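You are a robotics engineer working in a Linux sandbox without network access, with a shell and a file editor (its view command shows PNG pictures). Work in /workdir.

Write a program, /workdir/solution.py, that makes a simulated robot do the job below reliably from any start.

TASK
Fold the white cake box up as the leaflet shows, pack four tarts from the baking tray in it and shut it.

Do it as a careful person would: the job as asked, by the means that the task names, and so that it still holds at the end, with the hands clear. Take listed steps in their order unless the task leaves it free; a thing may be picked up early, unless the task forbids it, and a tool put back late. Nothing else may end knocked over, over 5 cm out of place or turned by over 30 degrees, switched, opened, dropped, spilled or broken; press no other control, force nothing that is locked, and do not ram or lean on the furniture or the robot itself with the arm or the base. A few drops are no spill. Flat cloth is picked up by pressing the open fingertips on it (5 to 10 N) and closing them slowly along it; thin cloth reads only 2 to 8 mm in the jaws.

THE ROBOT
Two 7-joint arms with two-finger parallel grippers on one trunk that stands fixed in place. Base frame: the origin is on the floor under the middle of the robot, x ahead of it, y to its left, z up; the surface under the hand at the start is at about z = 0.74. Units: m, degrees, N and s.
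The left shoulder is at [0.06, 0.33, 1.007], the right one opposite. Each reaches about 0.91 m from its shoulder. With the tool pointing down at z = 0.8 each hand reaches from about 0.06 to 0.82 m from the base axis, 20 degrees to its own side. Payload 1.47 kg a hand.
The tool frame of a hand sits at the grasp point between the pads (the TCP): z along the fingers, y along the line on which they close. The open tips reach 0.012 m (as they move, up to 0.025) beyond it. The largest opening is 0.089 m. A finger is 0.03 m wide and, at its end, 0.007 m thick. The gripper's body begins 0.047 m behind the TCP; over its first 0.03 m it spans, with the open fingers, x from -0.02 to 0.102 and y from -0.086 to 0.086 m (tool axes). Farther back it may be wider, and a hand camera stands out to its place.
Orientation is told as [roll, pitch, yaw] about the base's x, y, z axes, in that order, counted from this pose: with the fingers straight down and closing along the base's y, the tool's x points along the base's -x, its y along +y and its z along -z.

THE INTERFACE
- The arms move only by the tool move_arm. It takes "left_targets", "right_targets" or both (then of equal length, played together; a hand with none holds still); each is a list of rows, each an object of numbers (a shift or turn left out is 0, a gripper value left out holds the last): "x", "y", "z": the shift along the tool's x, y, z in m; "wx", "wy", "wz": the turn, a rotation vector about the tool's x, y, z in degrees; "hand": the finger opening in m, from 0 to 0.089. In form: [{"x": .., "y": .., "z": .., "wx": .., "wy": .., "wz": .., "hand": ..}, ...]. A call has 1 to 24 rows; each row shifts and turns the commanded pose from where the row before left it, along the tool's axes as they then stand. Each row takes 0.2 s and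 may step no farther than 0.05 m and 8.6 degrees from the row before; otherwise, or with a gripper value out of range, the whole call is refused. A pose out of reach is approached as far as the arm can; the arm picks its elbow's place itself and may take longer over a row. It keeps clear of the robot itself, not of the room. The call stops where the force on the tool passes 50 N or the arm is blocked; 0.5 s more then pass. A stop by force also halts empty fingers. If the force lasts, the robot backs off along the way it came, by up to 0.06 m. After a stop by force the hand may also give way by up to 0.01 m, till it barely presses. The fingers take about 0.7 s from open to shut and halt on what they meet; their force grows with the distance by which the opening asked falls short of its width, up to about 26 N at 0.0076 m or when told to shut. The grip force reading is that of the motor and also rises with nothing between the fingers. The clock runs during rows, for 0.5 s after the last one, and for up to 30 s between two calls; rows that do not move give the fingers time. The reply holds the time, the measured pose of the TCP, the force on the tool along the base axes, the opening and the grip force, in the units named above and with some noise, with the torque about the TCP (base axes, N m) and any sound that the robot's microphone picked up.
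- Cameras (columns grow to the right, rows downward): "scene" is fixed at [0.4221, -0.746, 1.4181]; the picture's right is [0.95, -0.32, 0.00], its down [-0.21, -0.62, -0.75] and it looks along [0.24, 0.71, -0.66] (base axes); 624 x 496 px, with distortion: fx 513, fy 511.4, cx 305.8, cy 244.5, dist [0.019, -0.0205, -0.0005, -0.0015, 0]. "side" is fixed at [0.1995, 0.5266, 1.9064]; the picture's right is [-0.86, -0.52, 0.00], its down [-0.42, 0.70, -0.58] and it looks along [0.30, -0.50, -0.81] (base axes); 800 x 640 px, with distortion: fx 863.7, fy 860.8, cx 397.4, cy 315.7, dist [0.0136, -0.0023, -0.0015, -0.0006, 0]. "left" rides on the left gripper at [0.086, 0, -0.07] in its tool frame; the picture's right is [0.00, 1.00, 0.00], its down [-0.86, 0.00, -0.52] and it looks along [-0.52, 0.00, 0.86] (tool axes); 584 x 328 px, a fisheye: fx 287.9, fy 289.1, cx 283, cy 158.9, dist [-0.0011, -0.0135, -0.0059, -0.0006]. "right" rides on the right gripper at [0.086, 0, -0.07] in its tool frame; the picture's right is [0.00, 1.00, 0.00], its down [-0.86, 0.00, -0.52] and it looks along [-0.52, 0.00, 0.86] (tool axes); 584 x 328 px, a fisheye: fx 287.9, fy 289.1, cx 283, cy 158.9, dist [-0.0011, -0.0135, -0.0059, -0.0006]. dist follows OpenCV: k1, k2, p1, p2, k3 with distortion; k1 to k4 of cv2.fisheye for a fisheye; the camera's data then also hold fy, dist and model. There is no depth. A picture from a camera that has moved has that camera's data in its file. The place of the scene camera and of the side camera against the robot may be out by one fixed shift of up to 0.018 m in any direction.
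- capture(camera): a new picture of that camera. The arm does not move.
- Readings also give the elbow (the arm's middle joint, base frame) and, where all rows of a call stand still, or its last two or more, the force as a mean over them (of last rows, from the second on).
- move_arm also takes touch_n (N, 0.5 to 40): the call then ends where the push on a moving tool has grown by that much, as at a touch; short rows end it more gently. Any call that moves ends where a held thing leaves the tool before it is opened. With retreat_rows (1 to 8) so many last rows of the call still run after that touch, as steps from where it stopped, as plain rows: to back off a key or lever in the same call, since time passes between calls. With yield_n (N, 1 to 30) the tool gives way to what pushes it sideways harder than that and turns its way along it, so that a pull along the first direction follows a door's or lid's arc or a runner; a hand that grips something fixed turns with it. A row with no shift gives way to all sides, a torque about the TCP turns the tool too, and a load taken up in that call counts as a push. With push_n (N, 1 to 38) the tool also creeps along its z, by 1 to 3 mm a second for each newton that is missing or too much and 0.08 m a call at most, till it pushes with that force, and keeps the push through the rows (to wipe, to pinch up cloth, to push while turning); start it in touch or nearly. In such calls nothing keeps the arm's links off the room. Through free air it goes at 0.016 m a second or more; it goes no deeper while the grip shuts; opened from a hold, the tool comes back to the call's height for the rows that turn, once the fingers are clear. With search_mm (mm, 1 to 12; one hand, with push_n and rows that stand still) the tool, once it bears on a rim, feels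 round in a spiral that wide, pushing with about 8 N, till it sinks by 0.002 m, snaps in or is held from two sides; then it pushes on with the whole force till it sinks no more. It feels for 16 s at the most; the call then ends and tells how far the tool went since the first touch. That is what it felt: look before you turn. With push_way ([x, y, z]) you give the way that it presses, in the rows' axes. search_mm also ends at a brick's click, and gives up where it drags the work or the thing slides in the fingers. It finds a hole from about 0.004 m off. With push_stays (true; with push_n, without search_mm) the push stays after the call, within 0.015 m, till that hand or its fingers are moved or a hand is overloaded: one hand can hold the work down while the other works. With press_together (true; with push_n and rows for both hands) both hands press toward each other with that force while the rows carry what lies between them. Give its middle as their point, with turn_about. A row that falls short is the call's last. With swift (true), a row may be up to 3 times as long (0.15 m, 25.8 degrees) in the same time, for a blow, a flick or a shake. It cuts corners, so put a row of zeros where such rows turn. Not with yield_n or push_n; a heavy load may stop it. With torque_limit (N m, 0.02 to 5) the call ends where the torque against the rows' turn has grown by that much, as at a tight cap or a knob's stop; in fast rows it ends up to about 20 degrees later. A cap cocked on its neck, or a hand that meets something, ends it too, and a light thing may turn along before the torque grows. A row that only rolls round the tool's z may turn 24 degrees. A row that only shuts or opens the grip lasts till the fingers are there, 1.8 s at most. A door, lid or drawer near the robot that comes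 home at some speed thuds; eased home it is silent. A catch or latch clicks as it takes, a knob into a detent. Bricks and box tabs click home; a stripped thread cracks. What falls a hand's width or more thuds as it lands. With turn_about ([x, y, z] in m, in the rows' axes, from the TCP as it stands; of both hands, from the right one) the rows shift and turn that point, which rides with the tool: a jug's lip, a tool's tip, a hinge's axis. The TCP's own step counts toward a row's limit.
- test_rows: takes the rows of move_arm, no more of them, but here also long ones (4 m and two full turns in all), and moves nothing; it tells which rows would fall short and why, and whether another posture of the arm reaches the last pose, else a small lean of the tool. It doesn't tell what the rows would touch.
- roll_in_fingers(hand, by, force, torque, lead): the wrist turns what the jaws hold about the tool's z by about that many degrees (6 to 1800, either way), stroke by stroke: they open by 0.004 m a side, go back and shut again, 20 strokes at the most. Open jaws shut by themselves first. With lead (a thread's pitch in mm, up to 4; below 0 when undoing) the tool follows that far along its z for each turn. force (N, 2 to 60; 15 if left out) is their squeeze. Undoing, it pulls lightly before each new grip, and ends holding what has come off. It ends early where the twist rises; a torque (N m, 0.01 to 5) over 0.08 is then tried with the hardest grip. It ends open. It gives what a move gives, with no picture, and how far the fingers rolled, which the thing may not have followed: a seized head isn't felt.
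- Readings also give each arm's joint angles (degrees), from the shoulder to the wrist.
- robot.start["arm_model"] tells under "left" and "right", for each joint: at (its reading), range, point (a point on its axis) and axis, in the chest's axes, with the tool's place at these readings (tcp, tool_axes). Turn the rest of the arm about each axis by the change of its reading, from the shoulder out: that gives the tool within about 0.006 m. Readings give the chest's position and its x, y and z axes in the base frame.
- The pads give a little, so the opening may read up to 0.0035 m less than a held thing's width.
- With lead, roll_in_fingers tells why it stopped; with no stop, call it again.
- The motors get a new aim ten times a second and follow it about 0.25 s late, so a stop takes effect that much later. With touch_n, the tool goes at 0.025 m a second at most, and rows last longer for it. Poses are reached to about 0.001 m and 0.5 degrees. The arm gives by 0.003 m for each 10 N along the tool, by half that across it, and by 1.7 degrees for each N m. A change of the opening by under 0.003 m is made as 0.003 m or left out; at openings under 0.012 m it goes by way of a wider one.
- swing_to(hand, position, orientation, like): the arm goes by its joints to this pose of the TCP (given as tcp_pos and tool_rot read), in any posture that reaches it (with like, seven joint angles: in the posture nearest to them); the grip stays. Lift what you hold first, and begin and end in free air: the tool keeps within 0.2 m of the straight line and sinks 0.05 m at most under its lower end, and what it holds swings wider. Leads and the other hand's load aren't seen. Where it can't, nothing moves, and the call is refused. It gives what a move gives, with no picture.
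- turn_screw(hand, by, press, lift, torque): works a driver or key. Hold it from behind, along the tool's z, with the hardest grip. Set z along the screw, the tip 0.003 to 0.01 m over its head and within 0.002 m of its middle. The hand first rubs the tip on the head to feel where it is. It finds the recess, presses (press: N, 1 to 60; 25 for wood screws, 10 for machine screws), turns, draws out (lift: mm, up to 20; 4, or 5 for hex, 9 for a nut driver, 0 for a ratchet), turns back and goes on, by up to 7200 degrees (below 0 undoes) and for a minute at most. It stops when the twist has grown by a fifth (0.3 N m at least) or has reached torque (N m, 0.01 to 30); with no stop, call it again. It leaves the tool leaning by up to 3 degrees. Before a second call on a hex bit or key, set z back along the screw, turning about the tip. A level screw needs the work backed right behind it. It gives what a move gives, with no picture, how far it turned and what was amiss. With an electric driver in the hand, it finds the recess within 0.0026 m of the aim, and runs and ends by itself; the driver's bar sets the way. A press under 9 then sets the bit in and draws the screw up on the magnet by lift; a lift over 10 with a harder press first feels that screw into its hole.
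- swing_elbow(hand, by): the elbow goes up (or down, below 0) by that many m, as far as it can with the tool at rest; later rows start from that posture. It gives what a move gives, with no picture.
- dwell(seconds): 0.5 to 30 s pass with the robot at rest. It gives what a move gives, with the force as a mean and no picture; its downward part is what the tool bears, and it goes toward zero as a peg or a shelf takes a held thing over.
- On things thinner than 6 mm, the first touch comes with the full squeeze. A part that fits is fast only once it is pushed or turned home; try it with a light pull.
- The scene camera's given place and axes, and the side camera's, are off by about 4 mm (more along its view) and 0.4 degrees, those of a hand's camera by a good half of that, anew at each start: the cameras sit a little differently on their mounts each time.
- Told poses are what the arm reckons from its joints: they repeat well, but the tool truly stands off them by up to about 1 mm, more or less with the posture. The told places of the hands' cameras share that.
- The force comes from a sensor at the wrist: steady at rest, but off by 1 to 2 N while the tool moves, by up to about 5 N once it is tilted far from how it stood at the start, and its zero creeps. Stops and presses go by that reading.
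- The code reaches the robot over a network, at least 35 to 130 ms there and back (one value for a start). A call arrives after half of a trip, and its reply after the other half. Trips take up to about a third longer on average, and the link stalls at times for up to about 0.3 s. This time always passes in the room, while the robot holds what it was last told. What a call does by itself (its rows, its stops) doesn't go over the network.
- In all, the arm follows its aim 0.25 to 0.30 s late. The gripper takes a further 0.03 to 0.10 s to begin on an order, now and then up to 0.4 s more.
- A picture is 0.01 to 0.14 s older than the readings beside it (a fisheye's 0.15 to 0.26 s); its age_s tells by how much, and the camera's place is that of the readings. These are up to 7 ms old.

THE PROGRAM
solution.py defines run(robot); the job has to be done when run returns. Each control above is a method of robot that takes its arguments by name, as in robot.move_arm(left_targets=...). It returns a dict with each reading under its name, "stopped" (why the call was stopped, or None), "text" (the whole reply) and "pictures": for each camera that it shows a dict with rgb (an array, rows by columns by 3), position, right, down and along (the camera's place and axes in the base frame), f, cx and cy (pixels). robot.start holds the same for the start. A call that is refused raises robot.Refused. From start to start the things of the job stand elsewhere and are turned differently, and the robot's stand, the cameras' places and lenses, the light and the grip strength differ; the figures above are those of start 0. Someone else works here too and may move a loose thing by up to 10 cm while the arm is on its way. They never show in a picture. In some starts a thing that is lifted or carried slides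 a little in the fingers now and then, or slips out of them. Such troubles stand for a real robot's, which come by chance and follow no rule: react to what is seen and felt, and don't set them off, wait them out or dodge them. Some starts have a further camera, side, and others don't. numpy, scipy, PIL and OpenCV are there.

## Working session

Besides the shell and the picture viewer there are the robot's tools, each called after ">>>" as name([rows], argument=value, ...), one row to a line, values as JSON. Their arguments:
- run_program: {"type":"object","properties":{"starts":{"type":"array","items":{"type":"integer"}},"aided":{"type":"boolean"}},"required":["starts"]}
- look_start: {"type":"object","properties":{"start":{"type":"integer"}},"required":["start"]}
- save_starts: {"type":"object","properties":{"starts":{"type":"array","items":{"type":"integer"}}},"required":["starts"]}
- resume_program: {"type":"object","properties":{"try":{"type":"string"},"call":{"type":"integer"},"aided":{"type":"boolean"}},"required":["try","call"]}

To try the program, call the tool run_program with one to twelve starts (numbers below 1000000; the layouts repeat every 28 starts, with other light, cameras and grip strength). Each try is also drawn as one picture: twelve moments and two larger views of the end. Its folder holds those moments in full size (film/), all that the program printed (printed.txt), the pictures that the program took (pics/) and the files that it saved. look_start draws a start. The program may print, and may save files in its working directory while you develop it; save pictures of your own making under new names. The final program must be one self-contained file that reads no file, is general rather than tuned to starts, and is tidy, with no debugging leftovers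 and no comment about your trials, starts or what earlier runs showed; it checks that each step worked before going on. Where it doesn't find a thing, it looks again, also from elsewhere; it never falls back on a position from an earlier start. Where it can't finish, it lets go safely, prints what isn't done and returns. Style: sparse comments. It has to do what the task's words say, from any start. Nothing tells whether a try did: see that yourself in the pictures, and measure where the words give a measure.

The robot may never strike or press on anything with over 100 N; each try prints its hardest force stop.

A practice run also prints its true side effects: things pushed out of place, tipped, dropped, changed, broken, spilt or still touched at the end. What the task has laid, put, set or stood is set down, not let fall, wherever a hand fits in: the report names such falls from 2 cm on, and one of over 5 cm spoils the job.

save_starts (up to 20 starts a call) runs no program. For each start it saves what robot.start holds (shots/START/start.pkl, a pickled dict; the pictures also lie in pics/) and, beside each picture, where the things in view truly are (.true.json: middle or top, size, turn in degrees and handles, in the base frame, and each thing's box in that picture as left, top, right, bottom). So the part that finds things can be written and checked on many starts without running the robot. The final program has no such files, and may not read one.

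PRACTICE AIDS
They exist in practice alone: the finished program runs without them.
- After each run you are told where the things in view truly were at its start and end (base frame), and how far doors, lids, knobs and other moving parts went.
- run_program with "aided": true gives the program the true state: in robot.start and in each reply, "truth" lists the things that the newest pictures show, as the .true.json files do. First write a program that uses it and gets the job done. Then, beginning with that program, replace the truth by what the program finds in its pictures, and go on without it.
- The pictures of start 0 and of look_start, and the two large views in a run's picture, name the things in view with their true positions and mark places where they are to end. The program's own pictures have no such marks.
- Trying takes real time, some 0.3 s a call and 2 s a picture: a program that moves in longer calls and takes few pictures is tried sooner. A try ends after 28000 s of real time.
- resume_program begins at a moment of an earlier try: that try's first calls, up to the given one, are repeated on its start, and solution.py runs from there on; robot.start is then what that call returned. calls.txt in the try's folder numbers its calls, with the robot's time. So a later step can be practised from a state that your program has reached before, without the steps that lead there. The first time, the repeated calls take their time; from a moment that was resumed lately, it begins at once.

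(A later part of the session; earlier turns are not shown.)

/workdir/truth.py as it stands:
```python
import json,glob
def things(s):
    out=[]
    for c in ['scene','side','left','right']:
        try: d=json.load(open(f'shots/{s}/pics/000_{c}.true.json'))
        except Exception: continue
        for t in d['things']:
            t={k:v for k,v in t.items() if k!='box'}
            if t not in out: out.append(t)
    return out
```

View /workdir/v/a.jpg

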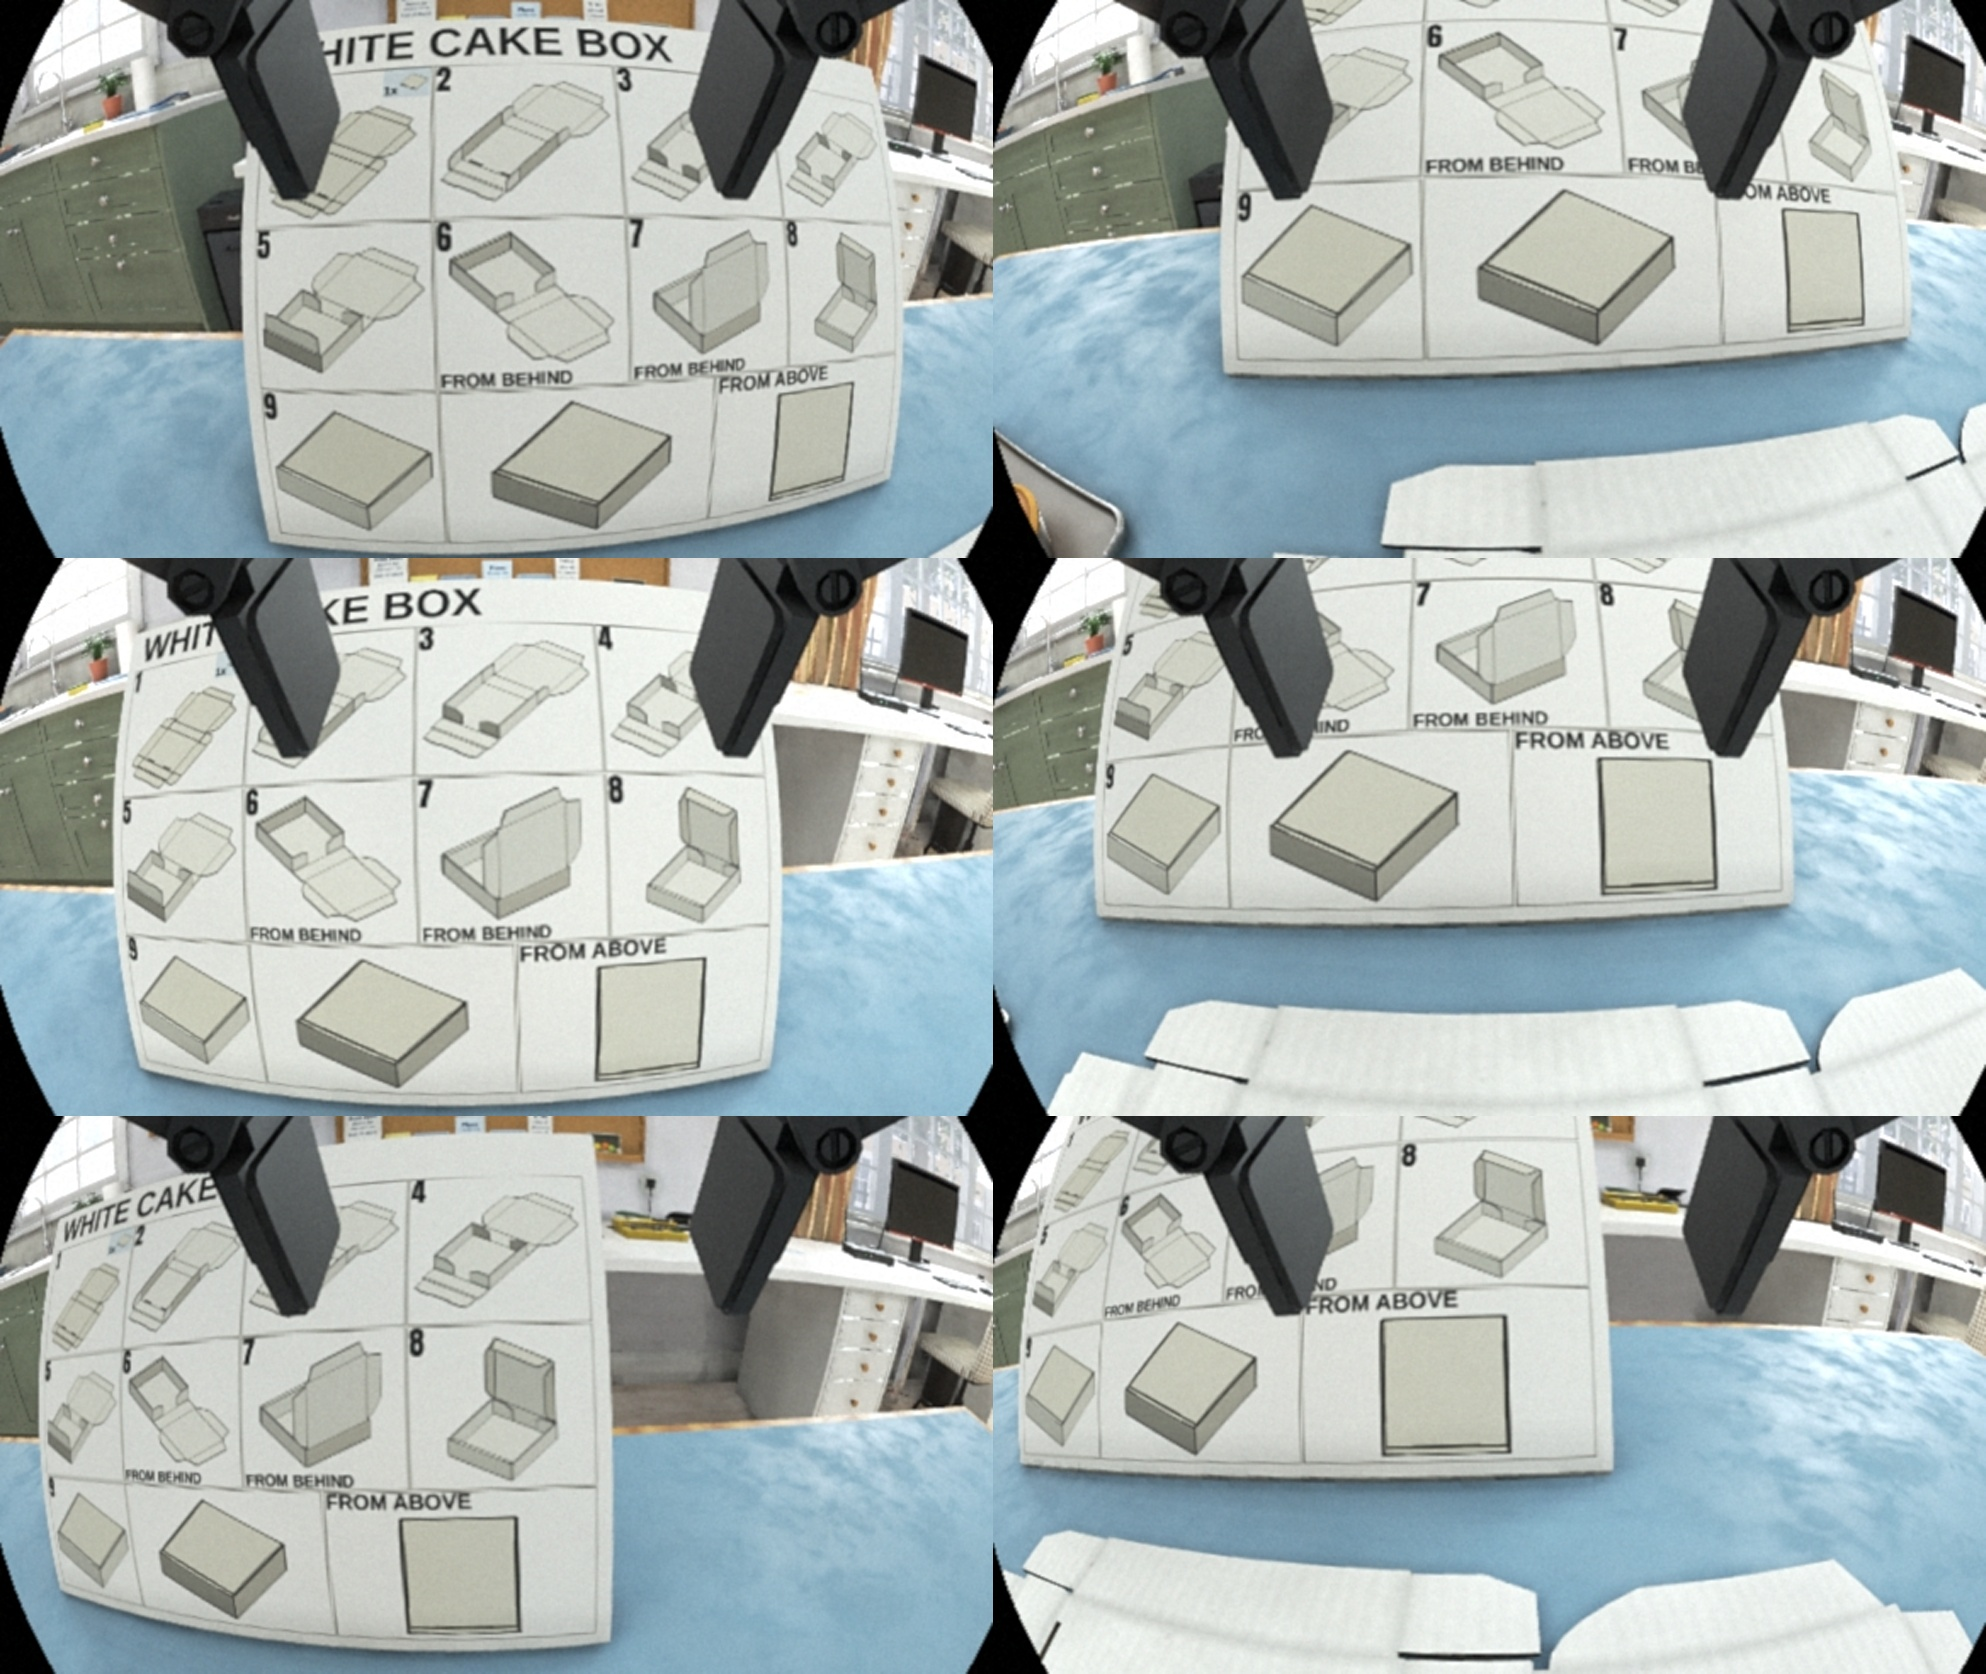

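```bash
cd /workdir; cat > cam.py <<'E'
import numpy as np, cv2, json
def load(prefix):
    c=json.load(open(prefix+'.json'))
    for k in('position','right','down','along','dist'): c[k]=np.array(c[k],float)
    c['rgb']=cv2.imread(prefix+'.png')[:,:,::-1].copy()
    return c
def project(c,P):
    P=np.asarray(P,float)-c['position']
    x,y,z=P@c['right'],P@c['down'],P@c['along']
    k=c['dist']
    if c['model']=='fisheye':
        r=np.hypot(x,y)+1e-12; t=np.arctan2(r,z); t2=t*t
        d=t*(1+t2*(k[0]+t2*(k[1]+t2*(k[2]+t2*k[3]))))
        d=np.where(t>1.35,10,d)
        u,v=x/r*d,y/r*d
    else:
        a,b=x/z,y/z; r2=a*a+b*b; g=1+r2*(k[0]+r2*(k[1]+r2*k[4]))
        u=a*g+2*k[2]*a*b+k[3]*(r2+2*a*a); v=b*g+k[2]*(r2+2*b*b)+2*k[3]*a*b
    return np.stack([c['cx']+c['f']*u,c['cy']+c['fy']*v],-1)
def plane(c,o,ex,ey,xr,yr,res):
    X,Y=np.meshgrid(np.arange(*xr,res),np.arange(*yr,res))
    P=np.array(o)+X[...,None]*np.array(ex)+Y[...,None]*np.array(ey)
    uv=project(c,P).astype(np.float32)
    return cv2.remap(c['rgb'],uv[...,0],uv[...,1],cv2.INTER_CUBIC)
def grid(im,xr,yr,res,step=0.02):
    im=np.ascontiguousarray(im)
    for x in np.arange(np.ceil(xr[0]/step)*step,xr[1],step):
        i=int(round((x-xr[0])/res))
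        cv2.putText(im,'%d'%round(x*1000),(i-10,12),0,0.35,(255,0,0))
        for y in np.arange(np.ceil(yr[0]/step)*step,yr[1],step):
            j=int(round((y-yr[0])/res))
            cv2.drawMarker(im,(i,j),(255,0,0),0,5,1)
            cv2.putText(im,'%d'%round(y*1000),(0,j+4),0,0.35,(255,0,0))
    return im
E
python3 -c "
from cam import *
d='runs/003_start3/pics/'
a=np.radians(-178.9);ex=[np.cos(a),np.sin(a),0];ey=[-np.sin(a),np.cos(a),0]
ims=[]
for n,yr in((23,(-0.2,-0.03)),(28,(-0.03,0.07)),(33,(0.07,0.2)),(37,(0.2,0.35))):
    c=load(d+f'{n:03d}_right')
    ims.append(grid(plane(c,[0.6232,-0.0686,0.7468],ey,ex,yr,(-0.14,0.14),0.0003),yr,(-0.14,0.14),0.0003))
cv2.imwrite('v/a.jpg',np.hstack(ims)[:,:,::-1])
"
python3 -c "
from truth import *
import numpy as np, collections
D=collections.defaultdict(list)
for s in range(28):
    T=things(s)
    b=[t for t in T if t['name']=='white cake box'][0]
    a=np.radians(b['yaw']);R=np.array([[np.cos(a),np.sin(a),0],[-np.sin(a),np.cos(a),0],[0,0,1]])
    o=np.array(b['centre']);o[2]=b['foot_top_z'][0]
    for t in T:
        if 'pivot' in t:
            D[t['name']].append(np.r_[R@(t['pivot']-o),R@(t['centre']-o),R@(t.get('handles',[o])[0]-o)])
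np.set_printoptions(precision=1,suppress=True,linewidth=150)
for k,v in sorted(D.items()): print(k[15:].ljust(16),len(v),np.mean(v,0)*1000)
"
```

```text
back wall        26 [  0.   86.7   1.4   0.  108.3   1.4   0.    0.    0. ]
front wall       22 [   0.   -86.6    1.4    0.1 -108.3    1.4    0.     0.     0. ]
inner wall       19 [   0.4 -136.4    1.4    0.3 -157.6    1.4    0.3 -170.7    1.4]
left back ear    7 [-103.8   83.4    1.6 -102.7  107.9    1.6  -94.1  125.8    1.6]
left front ear   6 [-103.6  -83.1    1.2 -102.7 -110.2    1.2  -93.9 -131.     1.2]
left lid wing    5 [ -76.7  211.6    1.6  -93.3  214.3    1.6 -103.8  224.     1.6]
left side        14 [ -81.5   -0.1    1.4 -103.1   -0.2    1.4    0.     0.     0. ]
lid              12 [  0.2 129.6   1.6   0.3 211.3   1.6   0.    0.    0. ]
lid flap         5 [  0.1 292.6   1.6   0.5 309.8   1.6   0.4 319.9   1.6]
right back ear   28 [103.7  83.3   1.4 103.  107.6   1.4  98.7 125.8   1.4]
right front ear  26 [ 103.7  -83.2    1.4  103.  -110.2    1.4   98.7 -131.1    1.4]
right lid wing   22 [ 77.2 211.4   1.5  93.7 214.    1.5 104.2 223.5   1.5]
right side       28 [ 81.6   0.1   1.4 103.1   0.2   1.4   0.    0.    0. ]
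wall top         21 [   0.1 -129.5    1.4    0.1 -133.2    1.4    0.     0.     0. ]
```

View /workdir/v/a.jpg

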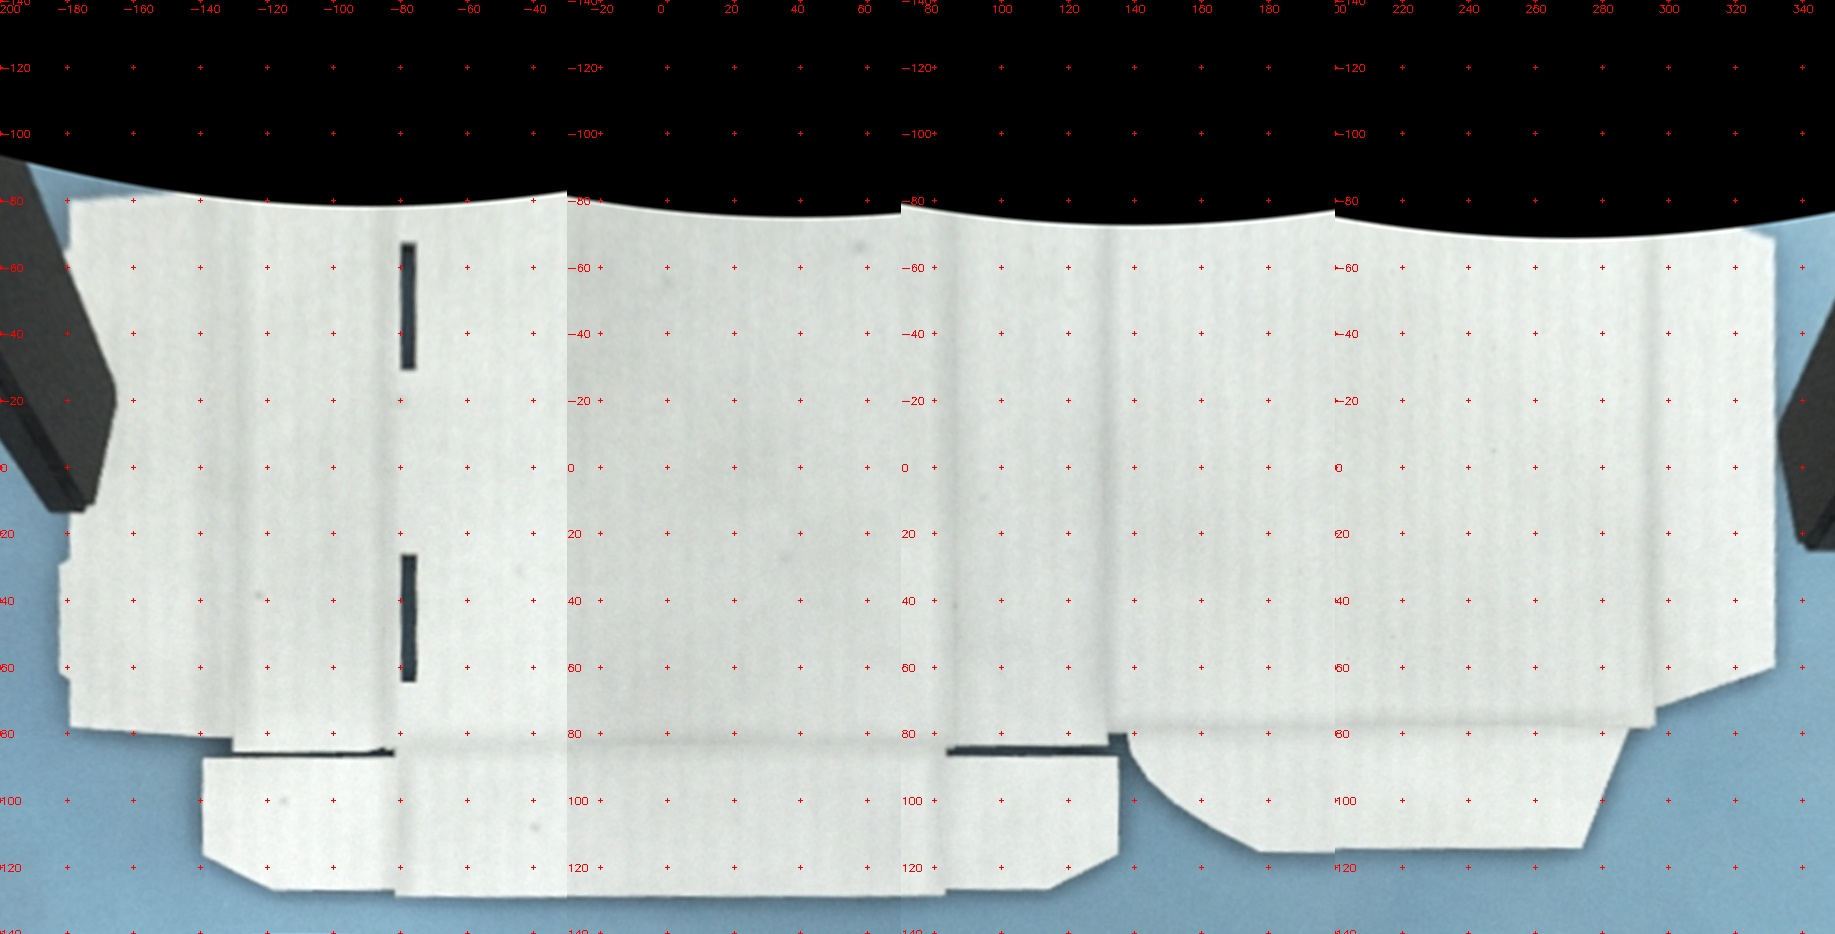

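```bash
cd /workdir; cat > lib0.py <<'E'
import numpy as np, json, pickle
from scipy.spatial.transform import Rotation as Rot
np.set_printoptions(precision=4,suppress=True,linewidth=170)
R0=np.diag([-1.,1,-1])
HANDS=('left','right')
def rpy(r): return Rot.from_euler('xyz',r,degrees=True).as_matrix()@R0
def rz(a): return Rot.from_euler('z',a,degrees=True).as_matrix()
def ori(cam,lean=0,toward=0):
    """camera side azimuth; body leans by lean toward azimuth"""
    t=np.radians(toward)
    return Rot.from_rotvec(np.radians(lean)*np.array([-np.sin(t),np.cos(t),0])).as_matrix()@rz(cam-180)@R0
TIP=0.025
LOG=open('log.txt','w')
def log(*a):
    print(*a,file=LOG,flush=True)
class B:
    def __init__(s,robot):
        s.r=robot; s.last=robot.start; s.T={}
        if 'left_tcp_pos' not in s.last: s.last=robot.dwell(seconds=0.5)
        s.P={}
        for h in HANDS: s.sync(h)
        s.eat(robot.start); s.n=0
    def meas(s,h):
        R=rpy(s.last[h+'_tool_rot']); return np.array(s.last[h+'_tcp_pos'])+R[:,2]*TIP,R
    def sync(s,h): s.P[h]=s.meas(h)
    def F(s,h): return np.array(s.last[h+'_ft_force'])
    def eat(s,r):
        s.fresh=[]
        tarts=[]
        for t in r.get('truth') or []:
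            if t['name']=='tart': tarts.append(t)
            n=t['name'].replace('white cake box','').strip() or 'box'
            s.T[n]=t; s.fresh.append(n)
        if tarts: s.tarts=tarts
    def state(s):
        if 'box' not in s.T: return ''
        b=s.T['box']
        return f"box{b['centre']} {b['yaw']} t{b['tilt']} "+' '.join(f"{''.join(w[0] for w in n.split())}={s.T[n]['now']:g}" for n in sorted(s.fresh) if 'now' in s.T[n] and abs(s.T[n]['now'])>0.4)
    def rep(s,tag,hands):
        r=s.last
        extra=[l for l in r['text'].split('\n') if not l.startswith(('left_','right_','chest','time')) and 'joints allow' not in l]
        log(tag,f"t={r['time']}",*[f"{h[0].upper()} {s.meas(h)[0]} err{np.round((s.meas(h)[0]-s.P[h][0])*1000,1)} F{s.F(h)} w{r[h+'_grip_width']}" for h in hands],s.state(),r['stopped'] or '',*extra)
    def path(s,tag='',step=0.04,turn=8,still=0,grip={},**kw):
        W={h:kw.pop(h) for h in HANDS if h in kw}
        W={h:([w] if isinstance(w,tuple) else w) for h,w in W.items()}
        rows={h:[] for h in W}; poses={h:[] for h in W}
        cur={h:s.P[h] for h in W}
        for k in range(len(next(iter(W.values())))):
            n=1;rv={}
            for h in W:
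                p,R=W[h][k][:2]
                rv[h]=Rot.from_matrix(cur[h][1].T@R).as_rotvec()
                n=int(max(n,np.ceil(np.linalg.norm(np.array(p)-cur[h][0])/step),np.ceil(np.degrees(np.linalg.norm(rv[h]))/turn)))
            for h in W:
                p0,Ra=cur[h];p=np.array(W[h][k][0],float)
                pc,Rc=p0,Ra
                for i in range(1,n+1):
                    pn=p0+(p-p0)*i/n;Rn=Ra@Rot.from_rotvec(rv[h]*i/n).as_matrix()
                    d=Rc.T@((pn-Rn[:,2]*TIP)-(pc-Rc[:,2]*TIP))
                    row=dict(zip(['x','y','z','wx','wy','wz'],map(float,[*d,*np.degrees(rv[h]/n)])))
                    if h in grip: row['hand']=grip[h]
                    if len(W[h][k])>2: row['hand']=W[h][k][2]
                    rows[h].append(row);poses[h].append((pn,Rn));pc,Rc=pn,Rn
                cur[h]=(pc,Rc)
        for h in W:
            rows[h]+=[{'x':0.}]*still; poses[h]+=[poses[h][-1]]*still
        N=len(rows[h])
        for i in range(0,N,24):
            s.last=s.r.move_arm(**{h+'_targets':rows[h][i:i+24] for h in W},**kw)
            s.eat(s.last)
            for h in W: s.P[h]=poses[h][min(i+24,N)-1]
            bad=s.last['stopped'] or 'out of reach' in s.last['text']
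            if bad or i+24>=N: s.rep(tag,W)
            if bad or 'push_n' in kw:
                for h in W: s.sync(h)
                if bad: return False
        return True
    def go(s,h,p,R=None,hand=None,tag='',**kw):
        if R is None: R=s.P[h][1]
        if p is None: p=s.P[h][0]
        return s.path(tag,grip={} if hand is None else {h:hand},**{h:(p,R)},**kw)
    def by(s,h,d,**kw): return s.go(h,s.P[h][0]+np.array(d),**kw)
    def swing(s,h,p,R,like=None):
        e=Rot.from_matrix(R@R0).as_euler('xyz',degrees=True)
        kw={} if like is None else {'like':[float(x) for x in like]}
        s.last=s.r.swing_to(hand=h,position=[float(x) for x in np.array(p)-R[:,2]*TIP],orientation=[float(x) for x in e],**kw)
        s.P[h]=(np.array(p,float),R); s.eat(s.last); s.rep('swing',[h]); log(s.last[h+'_joint angles'])
    def dwell(s,t,tag='dwell'):
        s.last=s.r.dwell(seconds=t); s.eat(s.last); s.rep(tag,HANDS)
    def pic(s,c):
        r=s.r.capture(camera=c); s.eat(r); log('pic',c,s.state()); return r['pictures'][c]
    def frame(s):
        b=s.T['box']; o=np.array(b['centre'],float); o[2]=s.z0
        s.o=o; s.yaw=b['yaw']; s.Rb=rz(s.yaw)
    def W(s,x,y,z): return s.o+s.Rb@np.array([x,y,z])*1e-3
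    def O(s,cam,lean=0,toward=0): return ori(cam+s.yaw,lean,toward+s.yaw)
E
cat > e.py <<'E'
def run(robot):
    b=B(robot)
    b.path('cams',left=[([0.45,0.2,0.95],ori(180)),([0.45,0.2,0.95],ori(270)),([0.45,0.2,0.95],ori(360)),([0.45,0.2,0.95],ori(90))],
       right=[([0.45,-0.2,0.95],ori(180)),([0.45,-0.2,0.95],ori(90)),([0.45,-0.2,0.95],ori(0)),([0.45,-0.2,0.95],ori(-90))])
    log(b.last['text'])
    b.dwell(1)
    b.path('look',left=([0.45,0.02,0.89],ori(90,45,90)),right=([0.45,-0.05,0.88],ori(-90,10,-90)))
    log(b.last['text'])
    b.dwell(1)
    for w in (0.089,0.05,0.02,0):
        b.go('right',None,hand=w,still=2); b.pic('left'); log(b.last['right_tcp_pos'],b.last['right_tool_rot'])
    b.pic('scene');b.pic('side')
    b.go('right',[0.45,-0.08,0.88],ori(0,10,-90),still=2); b.pic('left');log(b.last['right_tcp_pos'],b.last['right_tool_rot'])
    b.path('away',left=([0.42,0.2,0.80],ori(90)),right=([0.42,-0.2,0.80],ori(-90)))
    for h in HANDS:
      for w in (0,0.03,0.06,0.089):
        p=b.P[h][0].copy();p[2]=0.755
        b.go(h,p,hand=w,still=3)
        b.by(h,[0,0,-0.04],step=0.002,touch_n=3,tag='touch')
        b.dwell(0.5)
        b.by(h,[0,0,0.005],still=2,tag='up5')
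        b.by(h,[0,0,0.02])
    b.by('right',[0,0,0.05])
    b.z0=0.744;b.frame()
    b.go('right',b.W(0,30,20),ori(0))
    b.by('right',[0,0,-0.04],step=0.002,touch_n=3,tag='touch')
    b.by('right',[0,0,0],still=5,push_n=6,tag='push')
    b.by('right',[-0.1,0,0],step=0.01,push_n=6,tag='drag')
    b.pic('scene')
    b.go('right',None,ori(-20),turn=3,push_n=6,tag='turn')
    b.by('right',[0,0,0.05])
    b.pic('scene')
E
cat lib0.py e.py > solution.py
```

```text
(no output)
```

>>> run_program(starts=[3], aided=true)

```text
start 3: the program ran to its end; ended at 103 s after 67 calls; force stops 0; side effects: none; picture: runs/004_start3/film.png
truly, at the start (base frame, m): white cake box middle [0.623, -0.069, 0.745], turned -179.0 degrees; tart middle [0.56, 0.241, 0.761], turned -6.0 degrees; white cake box inside top [0.623, -0.07, 0.747], turned -179.0 degrees; tart middle [0.658, 0.322, 0.761], turned 114.0 degrees; tart middle [0.569, 0.331, 0.761], turned 34.0 degrees; tart middle [0.649, 0.232, 0.761], turned 74.0 degrees; white cake box right side middle [0.52, -0.071, 0.745], turned to 0.0 degrees (shut 90.0, open 0.0); white cake box right front ear middle [0.518, 0.04, 0.745], turned to -0.0 degrees (shut 90.0, open 0.0); white cake box right back ear middle [0.522, -0.178, 0.745], turned to 0.0 degrees (shut 90.0, open 0.0); baking tray middle [0.609, 0.281, 0.748], turned -6.0 degrees; white cake box front wall middle [0.621, 0.04, 0.745], turned to -0.0 degrees (shut 90.0, open 0.0); white cake box wall top middle [0.621, 0.065, 0.745], turned to -0.0 degrees (shut 90.0, open 0.0); white cake box inner wall middle [0.62, 0.089, 0.745], turned to 0.0 degrees (shut 90.0, open 0.0); white cake box back wall middle [0.625, -0.177, 0.745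], turned to -0.0 degrees (shut 90.0, open 0.0); white cake box right lid wing middle [0.534, -0.284, 0.745], turned to 0.0 degrees (shut 90.0, open 0.0); white cake box left side middle [0.726, -0.067, 0.745], turned to 0.0 degrees (shut 90.0, open 0.0)
truly, at the end (base frame, m): white cake box middle [0.54, -0.066, 0.746], turned -177.0 degrees; tart middle [0.56, 0.241, 0.761], turned -6.0 degrees; white cake box inside top [0.54, -0.068, 0.747], turned -177.0 degrees; tart middle [0.658, 0.322, 0.761], turned 114.0 degrees; tart middle [0.569, 0.331, 0.761], turned 34.0 degrees; tart middle [0.649, 0.232, 0.761], turned 74.0 degrees; white cake box back wall middle [0.545, -0.174, 0.746], turned to -0.0 degrees (shut 90.0, open 0.0); white cake box right side middle [0.437, -0.071, 0.746], turned to 0.0 degrees (shut 90.0, open 0.0); white cake box right back ear middle [0.443, -0.179, 0.746], turned to 0.0 degrees (shut 90.0, open 0.0); white cake box left side middle [0.643, -0.061, 0.746], turned to 0.0 degrees (shut 90.0, open 0.0); white cake box left back ear middle [0.648, -0.168, 0.746], turned to 0.0 degrees (shut 90.0, open 0.0); white cake box front wall middle [0.534, 0.042, 0.746], turned to 0.0 degrees (shut 90.0, open 0.0); white cake box inner wall middle [0.532, 0.092, 0.746], turned to -0.0 degrees (shut 90.0, open 0.0); white cake box right front ear middle [0.431, 0.039, 0.746], turned to 0.0 degrees (shut 90.0, open 0.0); white cake box wall top middle [0.533, 0.067, 0.746], turned to 0.0 degrees (shut 90.0, open 0.0); white cake box lid middle [0.551, -0.277, 0.745], turned to 0.0 degrees (shut 90.0, open 0.0)
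truly, parts that move: white cake box right side turns from 90 (shut) to 0 (open) degrees: 0 at the start, 0 to 0 on the way, 0 at the end; white cake box right front ear turns from 90 (shut) to 0 (open) degrees: -0 at the start, -0 to -0 on the way, 0 at the end; white cake box right back ear turns from 90 (shut) to 0 (open) degrees: 0 at the start, 0 to 0 on the way, 0 at the end; white cake box front wall turns from 90 (shut) to 0 (open) degrees: -0 at the start, -0 to -0 on the way, 0 at the end; white cake box wall top turns from 90 (shut) to 0 (open) degrees: -0 at the start, -0 to -0 on the way, 0 at the end; white cake box inner wall turns from 90 (shut) to 0 (open) degrees: 0 at the start, 0 to 0 on the way, -0 at the end; white cake box back wall turns from 90 (shut) to 0 (open) degrees: -0 at the start, -0 to -0 on the way, -0 at the end; white cake box right lid wing turns from 90 (shut) to 0 (open) degrees: 0 at the start, 0 to 0 on the way, 0 at the end
```

```bash
cd /workdir; d=$(ls -d runs/* | tail -1); ls $d $d/pics; cat $d/log.txt
```

```text
runs/004_start3:
calls.txt
film
film.png
log.txt
pics
printed.txt
solution.py

runs/004_start3/pics:
000_left.json
000_left.png
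000_right.json
000_right.png
000_scene.json
000_scene.png
000_side.json
000_side.png
009_left.json
009_left.png
012_left.json
012_left.png
014_left.json
014_left.png
016_left.json
016_left.png
017_scene.json
017_scene.png
018_side.json
018_side.png
020_left.json
020_left.png
078_scene.json
078_scene.png
081_scene.json
081_scene.png
cams t=9.5 L [0.4498 0.1999 0.9505] err[-0.2 -0.1  0.5] F[ 0.   0.2 -0.1] w0.0888 R [ 0.4501 -0.1994  0.9504] err[0.1 0.6 0.4] F[0.  0.1 0.1] w0.0888 box[0.623, -0.069, 0.745] -179.0 t0  
time: 9.5
left_tcp_pos: [0.4498, 0.1999, 0.9755]
left_tool_rot: [-0.1, 0.0, -90.0]
left_ft_force: [0.0, 0.2, -0.1]
left_torque: [-0.05, -0.01, 0.0]
left_grip_width: 0.0888
left_grip_force: 0.1
left_joint angles: [56.8, -14.2, -35.7, 127.5, -9.0, 64.4, 115.9]
left_elbow: [0.0692, 0.372, 1.3019]
right_tcp_pos: [0.4502, -0.1994, 0.9754]
right_tool_rot: [0.2, 0.1, 89.8]
right_ft_force: [0.0, 0.1, 0.1]
right_torque: [-0.01, -0.01, 0.0]
right_grip_width: 0.0888
right_grip_force: 0.1
right_joint angles: [-3.1, -11.9, 20.2, 127.3, 4.5, 64.1, 104.9]
right_elbow: [0.049, -0.3109, 1.3041]
left joints allow a turn about the tool's z of: [330.0, -60.0]
right joints allow a turn about the tool's z of: [70.0, -280.0]
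chest position: [0.0, 0.0, 1.0068]
chest axes: [[1.0, 0.0, 0.0], [0.0, 1.0, 0.0], [0.0, 0.0, 1.0]]
dwell t=11.1 L [0.4497 0.2001 0.9505] err[-0.3  0.1  0.5] F[-0.1  0.3 -0.3] w0.0888 R [ 0.4502 -0.1995  0.9503] err[0.2 0.5 0.3] F[-0.3  0.2  0. ] w0.0888 box[0.623, -0.069, 0.745] -179.0 t0  
look t=13.1 L [0.4503 0.0204 0.8906] err[0.3 0.4 0.6] F[ 0.2  0.3 -0.4] w0.0888 R [ 0.4493 -0.05    0.88  ] err[-0.7 -0.  -0. ] F[0.1 0.2 0.1] w0.0888 box[0.623, -0.069, 0.745] -179.0 t0  
time: 13.1
left_tcp_pos: [0.4502, 0.038, 0.9083]
left_tool_rot: [0.2, -44.8, -90.1]
left_ft_force: [0.2, 0.3, -0.4]
left_torque: [-0.08, 0.03, -0.03]
left_grip_width: 0.0888
left_grip_force: 0.0
left_joint angles: [75.3, 1.6, -51.8, 134.9, 67.0, 45.9, 63.5]
left_elbow: [0.1098, 0.301, 1.2991]
right_tcp_pos: [0.4493, -0.0543, 0.9046]
right_tool_rot: [0.1, -9.8, 90.0]
right_ft_force: [0.1, 0.2, 0.1]
right_torque: [-0.03, 0.02, 0.0]
right_grip_width: 0.0888
right_grip_force: 0.0
right_joint angles: [4.3, 2.6, 28.2, 126.7, 9.8, 46.2, 115.9]
right_elbow: [0.118, -0.301, 1.2979]
left joints allow a turn about the tool's z of: [230.0, -110.0]
right joints allow a turn about the tool's z of: [60.0, -290.0]
chest position: [0.0, 0.0, 1.0068]
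chest axes: [[1.0, 0.0, 0.0], [0.0, 1.0, 0.0], [0.0, 0.0, 1.0]]
dwell t=14.7 L [0.4502 0.0203 0.8906] err[0.2 0.3 0.6] F[ 0.1  0.1 -0.1] w0.0888 R [ 0.4494 -0.0504  0.8801] err[-0.6 -0.4  0.1] F[0.3 0.4 0. ] w0.0888 box[0.623, -0.069, 0.745] -179.0 t0  
 t=15.9 R [ 0.4494 -0.0504  0.8801] err[-0.6 -0.4  0.1] F[ 0.2  0.2 -0.1] w0.0888 box[0.623, -0.069, 0.745] -179.0 t0  
pic left box[0.623, -0.069, 0.745] -179.0 t0 
[0.4494, -0.0547, 0.9047] [0.1, -9.8, 90.0]
 t=17.7 R [ 0.4498 -0.0496  0.8802] err[-0.2  0.4  0.2] F[ 0.1  0.2 -0.2] w0.0501 box[0.623, -0.069, 0.745] -179.0 t0  
pic left box[0.623, -0.069, 0.745] -179.0 t0 
[0.4498, -0.0539, 0.9048] [0.1, -9.8, 90.0]
 t=19.2 R [ 0.4498 -0.0496  0.8802] err[-0.2  0.4  0.2] F[ 0.1  0.3 -0.1] w0.02 box[0.623, -0.069, 0.745] -179.0 t0  
pic left box[0.623, -0.069, 0.745] -179.0 t0 
[0.4498, -0.0539, 0.9048] [0.1, -9.8, 90.0]
 t=20.8 R [ 0.4498 -0.0496  0.8802] err[-0.2  0.4  0.2] F[-0.1  0.3  0. ] w0.0 box[0.623, -0.069, 0.745] -179.0 t0  
pic left box[0.623, -0.069, 0.745] -179.0 t0 
[0.4498, -0.0539, 0.9048] [0.1, -9.8, 90.0]
pic scene box[0.623, -0.069, 0.745] -179.0 t0 
pic side box[0.623, -0.069, 0.745] -179.0 t0 
 t=24.6 R [ 0.4497 -0.0797  0.8795] err[-0.3  0.3 -0.5] F[0.1 0.5 0.1] w0.0 box[0.623, -0.069, 0.745] -179.0 t0  
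pic left box[0.623, -0.069, 0.745] -179.0 t0 
[0.4498, -0.084, 0.9041] [-10.0, -0.1, -179.9]
away t=27.8 L [0.4201 0.2004 0.8003] err[0.1 0.4 0.3] F[ 0.  -0.1 -0.2] w0.0888 R [ 0.4202 -0.1999  0.7997] err[ 0.2  0.1 -0.3] F[ 0.1  0.  -0.3] w0.0 box[0.623, -0.069, 0.745] -179.0 t0  
 t=29.4 L [0.42   0.2003 0.7548] err[ 0.   0.3 -0.2] F[-0.2  0.1 -0.1] w0.0 box[0.623, -0.069, 0.745] -179.0 t0  
touch t=31.6 L [0.4201 0.2001 0.7433] err[ 0.1  0.1 28.3] F[-0.1  0.1 -0.3] w0.0 box[0.623, -0.069, 0.745] -179.0 t0  stopped in row 8 (left hand): the force on the tool changed by as much as was asked; the commanded pose now lies on the row's line, as far along as the tool got stopped in row 8 (left hand): the force on the tool changed by as much as was asked; the commanded pose now lies on the row's line, as far along as the tool got
dwell t=32.8 L [0.4202 0.2    0.7433] err[ 0.  -0.1  0. ] F[-0.2  0.1 -0.3] w0.0 R [ 0.4199 -0.1997  0.7998] err[-0.1  0.3 -0.2] F[0.1 0.3 0. ] w0.0 box[0.623, -0.069, 0.745] -179.0 t0  
up5 t=34.0 L [0.4198 0.1998 0.7484] err[-0.3 -0.3  0.1] F[-0.1  0.  -0.3] w0.0 box[0.623, -0.069, 0.745] -179.0 t0  
 t=34.9 L [0.4198 0.1997 0.7684] err[-0.4 -0.4  0.1] F[-0.3  0.2 -0.4] w0.0 box[0.623, -0.069, 0.745] -179.0 t0  
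 t=36.3 L [0.4201 0.2009 0.7547] err[-0.1  0.8 -0.3] F[-0.3  0.  -0.1] w0.03 box[0.623, -0.069, 0.745] -179.0 t0  
touch t=38.5 L [0.4204 0.2001 0.7438] err[ 0.3 -0.  28.8] F[-0.3  0.   0.2] w0.03 box[0.623, -0.069, 0.745] -179.0 t0  stopped in row 8 (left hand): the force on the tool changed by as much as was asked; the commanded pose now lies on the row's line, as far along as the tool got stopped in row 8 (left hand): the force on the tool changed by as much as was asked; the commanded pose now lies on the row's line, as far along as the tool got
dwell t=39.6 L [0.4204 0.2001 0.7438] err[-0.1  0.   0. ] F[-0.2  0.   0.2] w0.03 R [ 0.4199 -0.1997  0.7998] err[-0.1  0.3 -0.2] F[0.  0.2 0.1] w0.0 box[0.623, -0.069, 0.745] -179.0 t0  
up5 t=40.9 L [0.4195 0.2001 0.7485] err[-1.   0.  -0.3] F[-0.2 -0.1  0. ] w0.03 box[0.623, -0.069, 0.745] -179.0 t0  
 t=41.7 L [0.4197 0.2    0.7685] err[-0.8 -0.1 -0.3] F[-0.4  0.  -0.4] w0.03 box[0.623, -0.069, 0.745] -179.0 t0  
 t=43.2 L [0.4195 0.2005 0.7547] err[-1.   0.4 -0.3] F[ 0.  -0.2  0. ] w0.0601 box[0.623, -0.069, 0.745] -179.0 t0  
touch t=45.8 L [0.4202 0.2006 0.74  ] err[-0.2  0.5 25. ] F[-0.2  0.   0.5] w0.0601 box[0.623, -0.069, 0.745] -179.0 t0  stopped in row 10 (left hand): the force on the tool changed by as much as was asked; the commanded pose now lies on the row's line, as far along as the tool got stopped in row 10 (left hand): the force on the tool changed by as much as was asked; the commanded pose now lies on the row's line, as far along as the tool got
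dwell t=46.9 L [0.4203 0.2005 0.74  ] err[ 0.  -0.1  0. ] F[-0.2  0.   0.3] w0.0601 R [ 0.4199 -0.1997  0.7998] err[-0.1  0.3 -0.2] F[0.1 0.1 0.1] w0.0 box[0.623, -0.069, 0.745] -179.0 t0  
up5 t=48.1 L [0.42   0.2006 0.7447] err[-0.3  0.  -0.3] F[-0.1 -0.2 -0.3] w0.0601 box[0.623, -0.069, 0.745] -179.0 t0  
 t=49.0 L [0.4195 0.1997 0.7655] err[-0.8 -0.9  0.5] F[-0.1 -0.4 -0.2] w0.0601 box[0.623, -0.069, 0.745] -179.0 t0  
 t=50.4 L [0.4199 0.2002 0.7547] err[-0.4 -0.4 -0.3] F[-0.2 -0.4  0.1] w0.0888 box[0.623, -0.069, 0.745] -179.0 t0  
touch t=53.9 L [0.4204 0.2007 0.7312] err[ 0.1  0.1 16.2] F[ 0.2 -0.2  0.5] w0.0888 box[0.623, -0.069, 0.745] -179.0 t0  stopped in row 14 (left hand): the force on the tool changed by as much as was asked; the commanded pose now lies on the row's line, as far along as the tool got stopped in row 14 (left hand): the force on the tool changed by as much as was asked; the commanded pose now lies on the row's line, as far along as the tool got
dwell t=55.0 L [0.4203 0.2006 0.7312] err[-0.1 -0.1  0. ] F[-0.2 -0.4  0.4] w0.0888 R [ 0.4199 -0.1997  0.7998] err[-0.1  0.3 -0.2] F[ 0.   0.2 -0.1] w0.0 box[0.623, -0.069, 0.745] -179.0 t0  
up5 t=56.2 L [0.42   0.2004 0.736 ] err[-0.4 -0.3 -0.2] F[-0.2 -0.2 -0.2] w0.0888 box[0.623, -0.069, 0.745] -179.0 t0  
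 t=57.1 L [0.4197 0.2002 0.7567] err[-0.7 -0.5  0.5] F[-0.2 -0.2 -0.1] w0.0888 box[0.623, -0.069, 0.745] -179.0 t0  
 t=58.7 R [ 0.4194 -0.1997  0.7545] err[-0.6  0.3 -0.5] F[0.  0.  0.1] w0.0 box[0.623, -0.069, 0.745] -179.0 t0  
touch t=60.9 R [ 0.4196 -0.1994  0.7432] err[-0.4  0.6 28.2] F[0.1 0.3 0.5] w0.0 box[0.623, -0.069, 0.745] -179.0 t0  stopped in row 8 (right hand): the force on the tool changed by as much as was asked; the commanded pose now lies on the row's line, as far along as the tool got stopped in row 8 (right hand): the force on the tool changed by as much as was asked; the commanded pose now lies on the row's line, as far along as the tool got
dwell t=62.0 L [0.42   0.2002 0.7564] err[-0.4 -0.5  0.2] F[-0.1 -0.3 -0.3] w0.0888 R [ 0.4196 -0.1994  0.7432] err[0. 0. 0.] F[0.5 0.1 0.3] w0.0 box[0.623, -0.069, 0.745] -179.0 t0  
up5 t=63.3 R [ 0.4195 -0.1995  0.7477] err[-0.1 -0.1 -0.5] F[ 0.   0.  -0.4] w0.0 box[0.623, -0.069, 0.745] -179.0 t0  
 t=64.1 R [ 0.4193 -0.1996  0.7677] err[-0.3 -0.2 -0.5] F[ 0.1  0.  -0.1] w0.0 box[0.623, -0.069, 0.745] -179.0 t0  
 t=65.6 R [ 0.4199 -0.1996  0.7549] err[ 0.3 -0.2 -0.1] F[0.3 0.  0.2] w0.03 box[0.623, -0.069, 0.745] -179.0 t0  
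touch t=67.8 R [ 0.4202 -0.1996  0.7438] err[ 0.6 -0.2 28.8] F[0.  0.2 0.8] w0.03 box[0.623, -0.069, 0.745] -179.0 t0  stopped in row 8 (right hand): the force on the tool changed by as much as was asked; the commanded pose now lies on the row's line, as far along as the tool got stopped in row 8 (right hand): the force on the tool changed by as much as was asked; the commanded pose now lies on the row's line, as far along as the tool got
dwell t=68.9 L [0.42   0.2002 0.7564] err[-0.4 -0.5  0.2] F[ 0.  -0.2 -0.3] w0.0888 R [ 0.4202 -0.1996  0.7438] err[0. 0. 0.] F[-0.1  0.2  0.2] w0.03 box[0.623, -0.069, 0.745] -179.0 t0  
up5 t=70.2 R [ 0.4198 -0.1996  0.7488] err[-0.4  0.   0. ] F[0.1 0.  0.1] w0.03 box[0.623, -0.069, 0.745] -179.0 t0  
 t=71.0 R [ 0.4197 -0.1999  0.7692] err[-0.5 -0.3  0.4] F[ 0.3  0.2 -0.4] w0.03 box[0.623, -0.069, 0.745] -179.0 t0  
 t=72.5 R [ 0.4202 -0.1997  0.755 ] err[ 0.  -0.1  0. ] F[0.1 0.1 0. ] w0.0601 box[0.623, -0.069, 0.745] -179.0 t0  
touch t=75.1 R [ 0.4206 -0.1995  0.74  ] err[ 0.4  0.1 25. ] F[0.2 0.  0.8] w0.0601 box[0.623, -0.069, 0.745] -179.0 t0  stopped in row 10 (right hand): the force on the tool changed by as much as was asked; the commanded pose now lies on the row's line, as far along as the tool got stopped in row 10 (right hand): the force on the tool changed by as much as was asked; the commanded pose now lies on the row's line, as far along as the tool got
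dwell t=76.2 L [0.42   0.2002 0.7564] err[-0.4 -0.5  0.2] F[-0.1 -0.2 -0.3] w0.0888 R [ 0.4206 -0.1995  0.74  ] err[0. 0. 0.] F[0.2 0.1 0.6] w0.0601 box[0.623, -0.069, 0.745] -179.0 t0  
up5 t=77.5 R [ 0.42   -0.1993  0.7449] err[-0.6  0.2 -0.1] F[ 0.2  0.2 -0.1] w0.0601 box[0.623, -0.069, 0.745] -179.0 t0  
 t=78.3 R [ 0.4194 -0.1998  0.765 ] err[-1.2 -0.3  0. ] F[ 0.1  0.2 -0.1] w0.0601 box[0.623, -0.069, 0.745] -179.0 t0  
 t=79.7 R [ 0.42   -0.1994  0.7545] err[-0.6  0.1 -0.5] F[0.  0.2 0. ] w0.0888 box[0.623, -0.069, 0.745] -179.0 t0  
touch t=83.2 R [ 0.4197 -0.1994  0.7311] err[-0.9  0.1 16.1] F[ 0.2 -0.2  0.7] w0.0888 box[0.623, -0.069, 0.745] -179.0 t0  stopped in row 15 (right hand): the force on the tool changed by as much as was asked; the commanded pose now lies on the row's line, as far along as the tool got stopped in row 15 (right hand): the force on the tool changed by as much as was asked; the commanded pose now lies on the row's line, as far along as the tool got
dwell t=84.3 L [0.42   0.2002 0.7564] err[-0.4 -0.5  0.2] F[ 0.  -0.4 -0.2] w0.0888 R [ 0.4197 -0.1994  0.7311] err[0. 0. 0.] F[0.  0.3 0.4] w0.0888 box[0.623, -0.069, 0.745] -179.0 t0  
up5 t=85.6 R [ 0.4194 -0.1994  0.7361] err[-0.3 -0.   0. ] F[ 0.2  0.2 -0.1] w0.0888 box[0.623, -0.069, 0.745] -179.0 t0  
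 t=86.4 R [ 0.4199 -0.1996  0.7562] err[ 0.2 -0.2  0.1] F[0.3 0.2 0.2] w0.0888 box[0.623, -0.069, 0.745] -179.0 t0  
 t=87.5 R [ 0.4202 -0.1989  0.8065] err[0.5 0.5 0.4] F[ 0.3  0.3 -0.3] w0.0888 box[0.623, -0.069, 0.745] -179.0 t0  
 t=90.5 R [ 0.6237 -0.0996  0.7638] err[ 0.2 -0.6 -0.2] F[0.5 0.5 0.2] w0.0888 box[0.623, -0.069, 0.745] -179.0 t0  
touch t=94.8 R [ 0.6238 -0.0989  0.734 ] err[ 0.2  0.1 10. ] F[0.  0.  0.7] w0.0888 box[0.623, -0.068, 0.745] -179.0 t0  stopped in row 18 (right hand): the force on the tool changed by as much as was asked; the commanded pose now lies on the row's line, as far along as the tool got stopped in row 18 (right hand): the force on the tool changed by as much as was asked; the commanded pose now lies on the row's line, as far along as the tool got
push t=96.6 R [ 0.6242 -0.0983  0.7338] err[ 0.4  0.6 -0.2] F[-2.3 -1.1  6.8] w0.0892 box[0.624, -0.068, 0.745] -179.0 t0  
drag t=99.3 R [ 0.5271 -0.0989  0.7337] err[ 2.9 -0.6 -0.1] F[3.  0.2 6.6] w0.0892 box[0.543, -0.067, 0.745] -177.0 t0  
pic scene box[0.543, -0.067, 0.745] -177.0 t0 
turn t=101.4 R [ 0.5256 -0.0986  0.7339] err[-1.4  0.3  0.2] F[ 1.4 -0.6  6.3] w0.0892 box[0.54, -0.066, 0.745] -177.0 t0  
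 t=102.5 R [ 0.5235 -0.0994  0.7797] err[-2.1 -0.8 -4.2] F[0.2 0.2 0. ] w0.0888 box[0.54, -0.066, 0.746] -177.0 t0  
pic scene box[0.54, -0.066, 0.746] -177.0 t0 
```

```bash
cd /workdir; python3 -c "
from cam import *
from scipy.spatial.transform import Rotation as Rot
def rpy(r): return Rot.from_euler('xyz',r,degrees=True).as_matrix()@np.diag([-1.,1,-1])
d='runs/004_start3/pics/'
ims=[cv2.resize(cv2.imread(d+f'{n:03d}_left.png')[::-1,::-1],None,fx=1.6,fy=1.6,interpolation=cv2.INTER_CUBIC) for n in (9,12,16,20)]
top=np.vstack([np.hstack(ims[i*2:i*2+2]) for i in range(2)])
top=(255*(top/255.)**0.6).astype(np.uint8)
b=np.hstack([cv2.resize(cv2.imread(d+n),(top.shape[1]//2,745),interpolation=cv2.INTER_CUBIC) for n in('017_scene.png','018_side.png')])
cv2.imwrite('v/a.jpg',np.vstack([top,b]))
"
```

```text
(no output)
```

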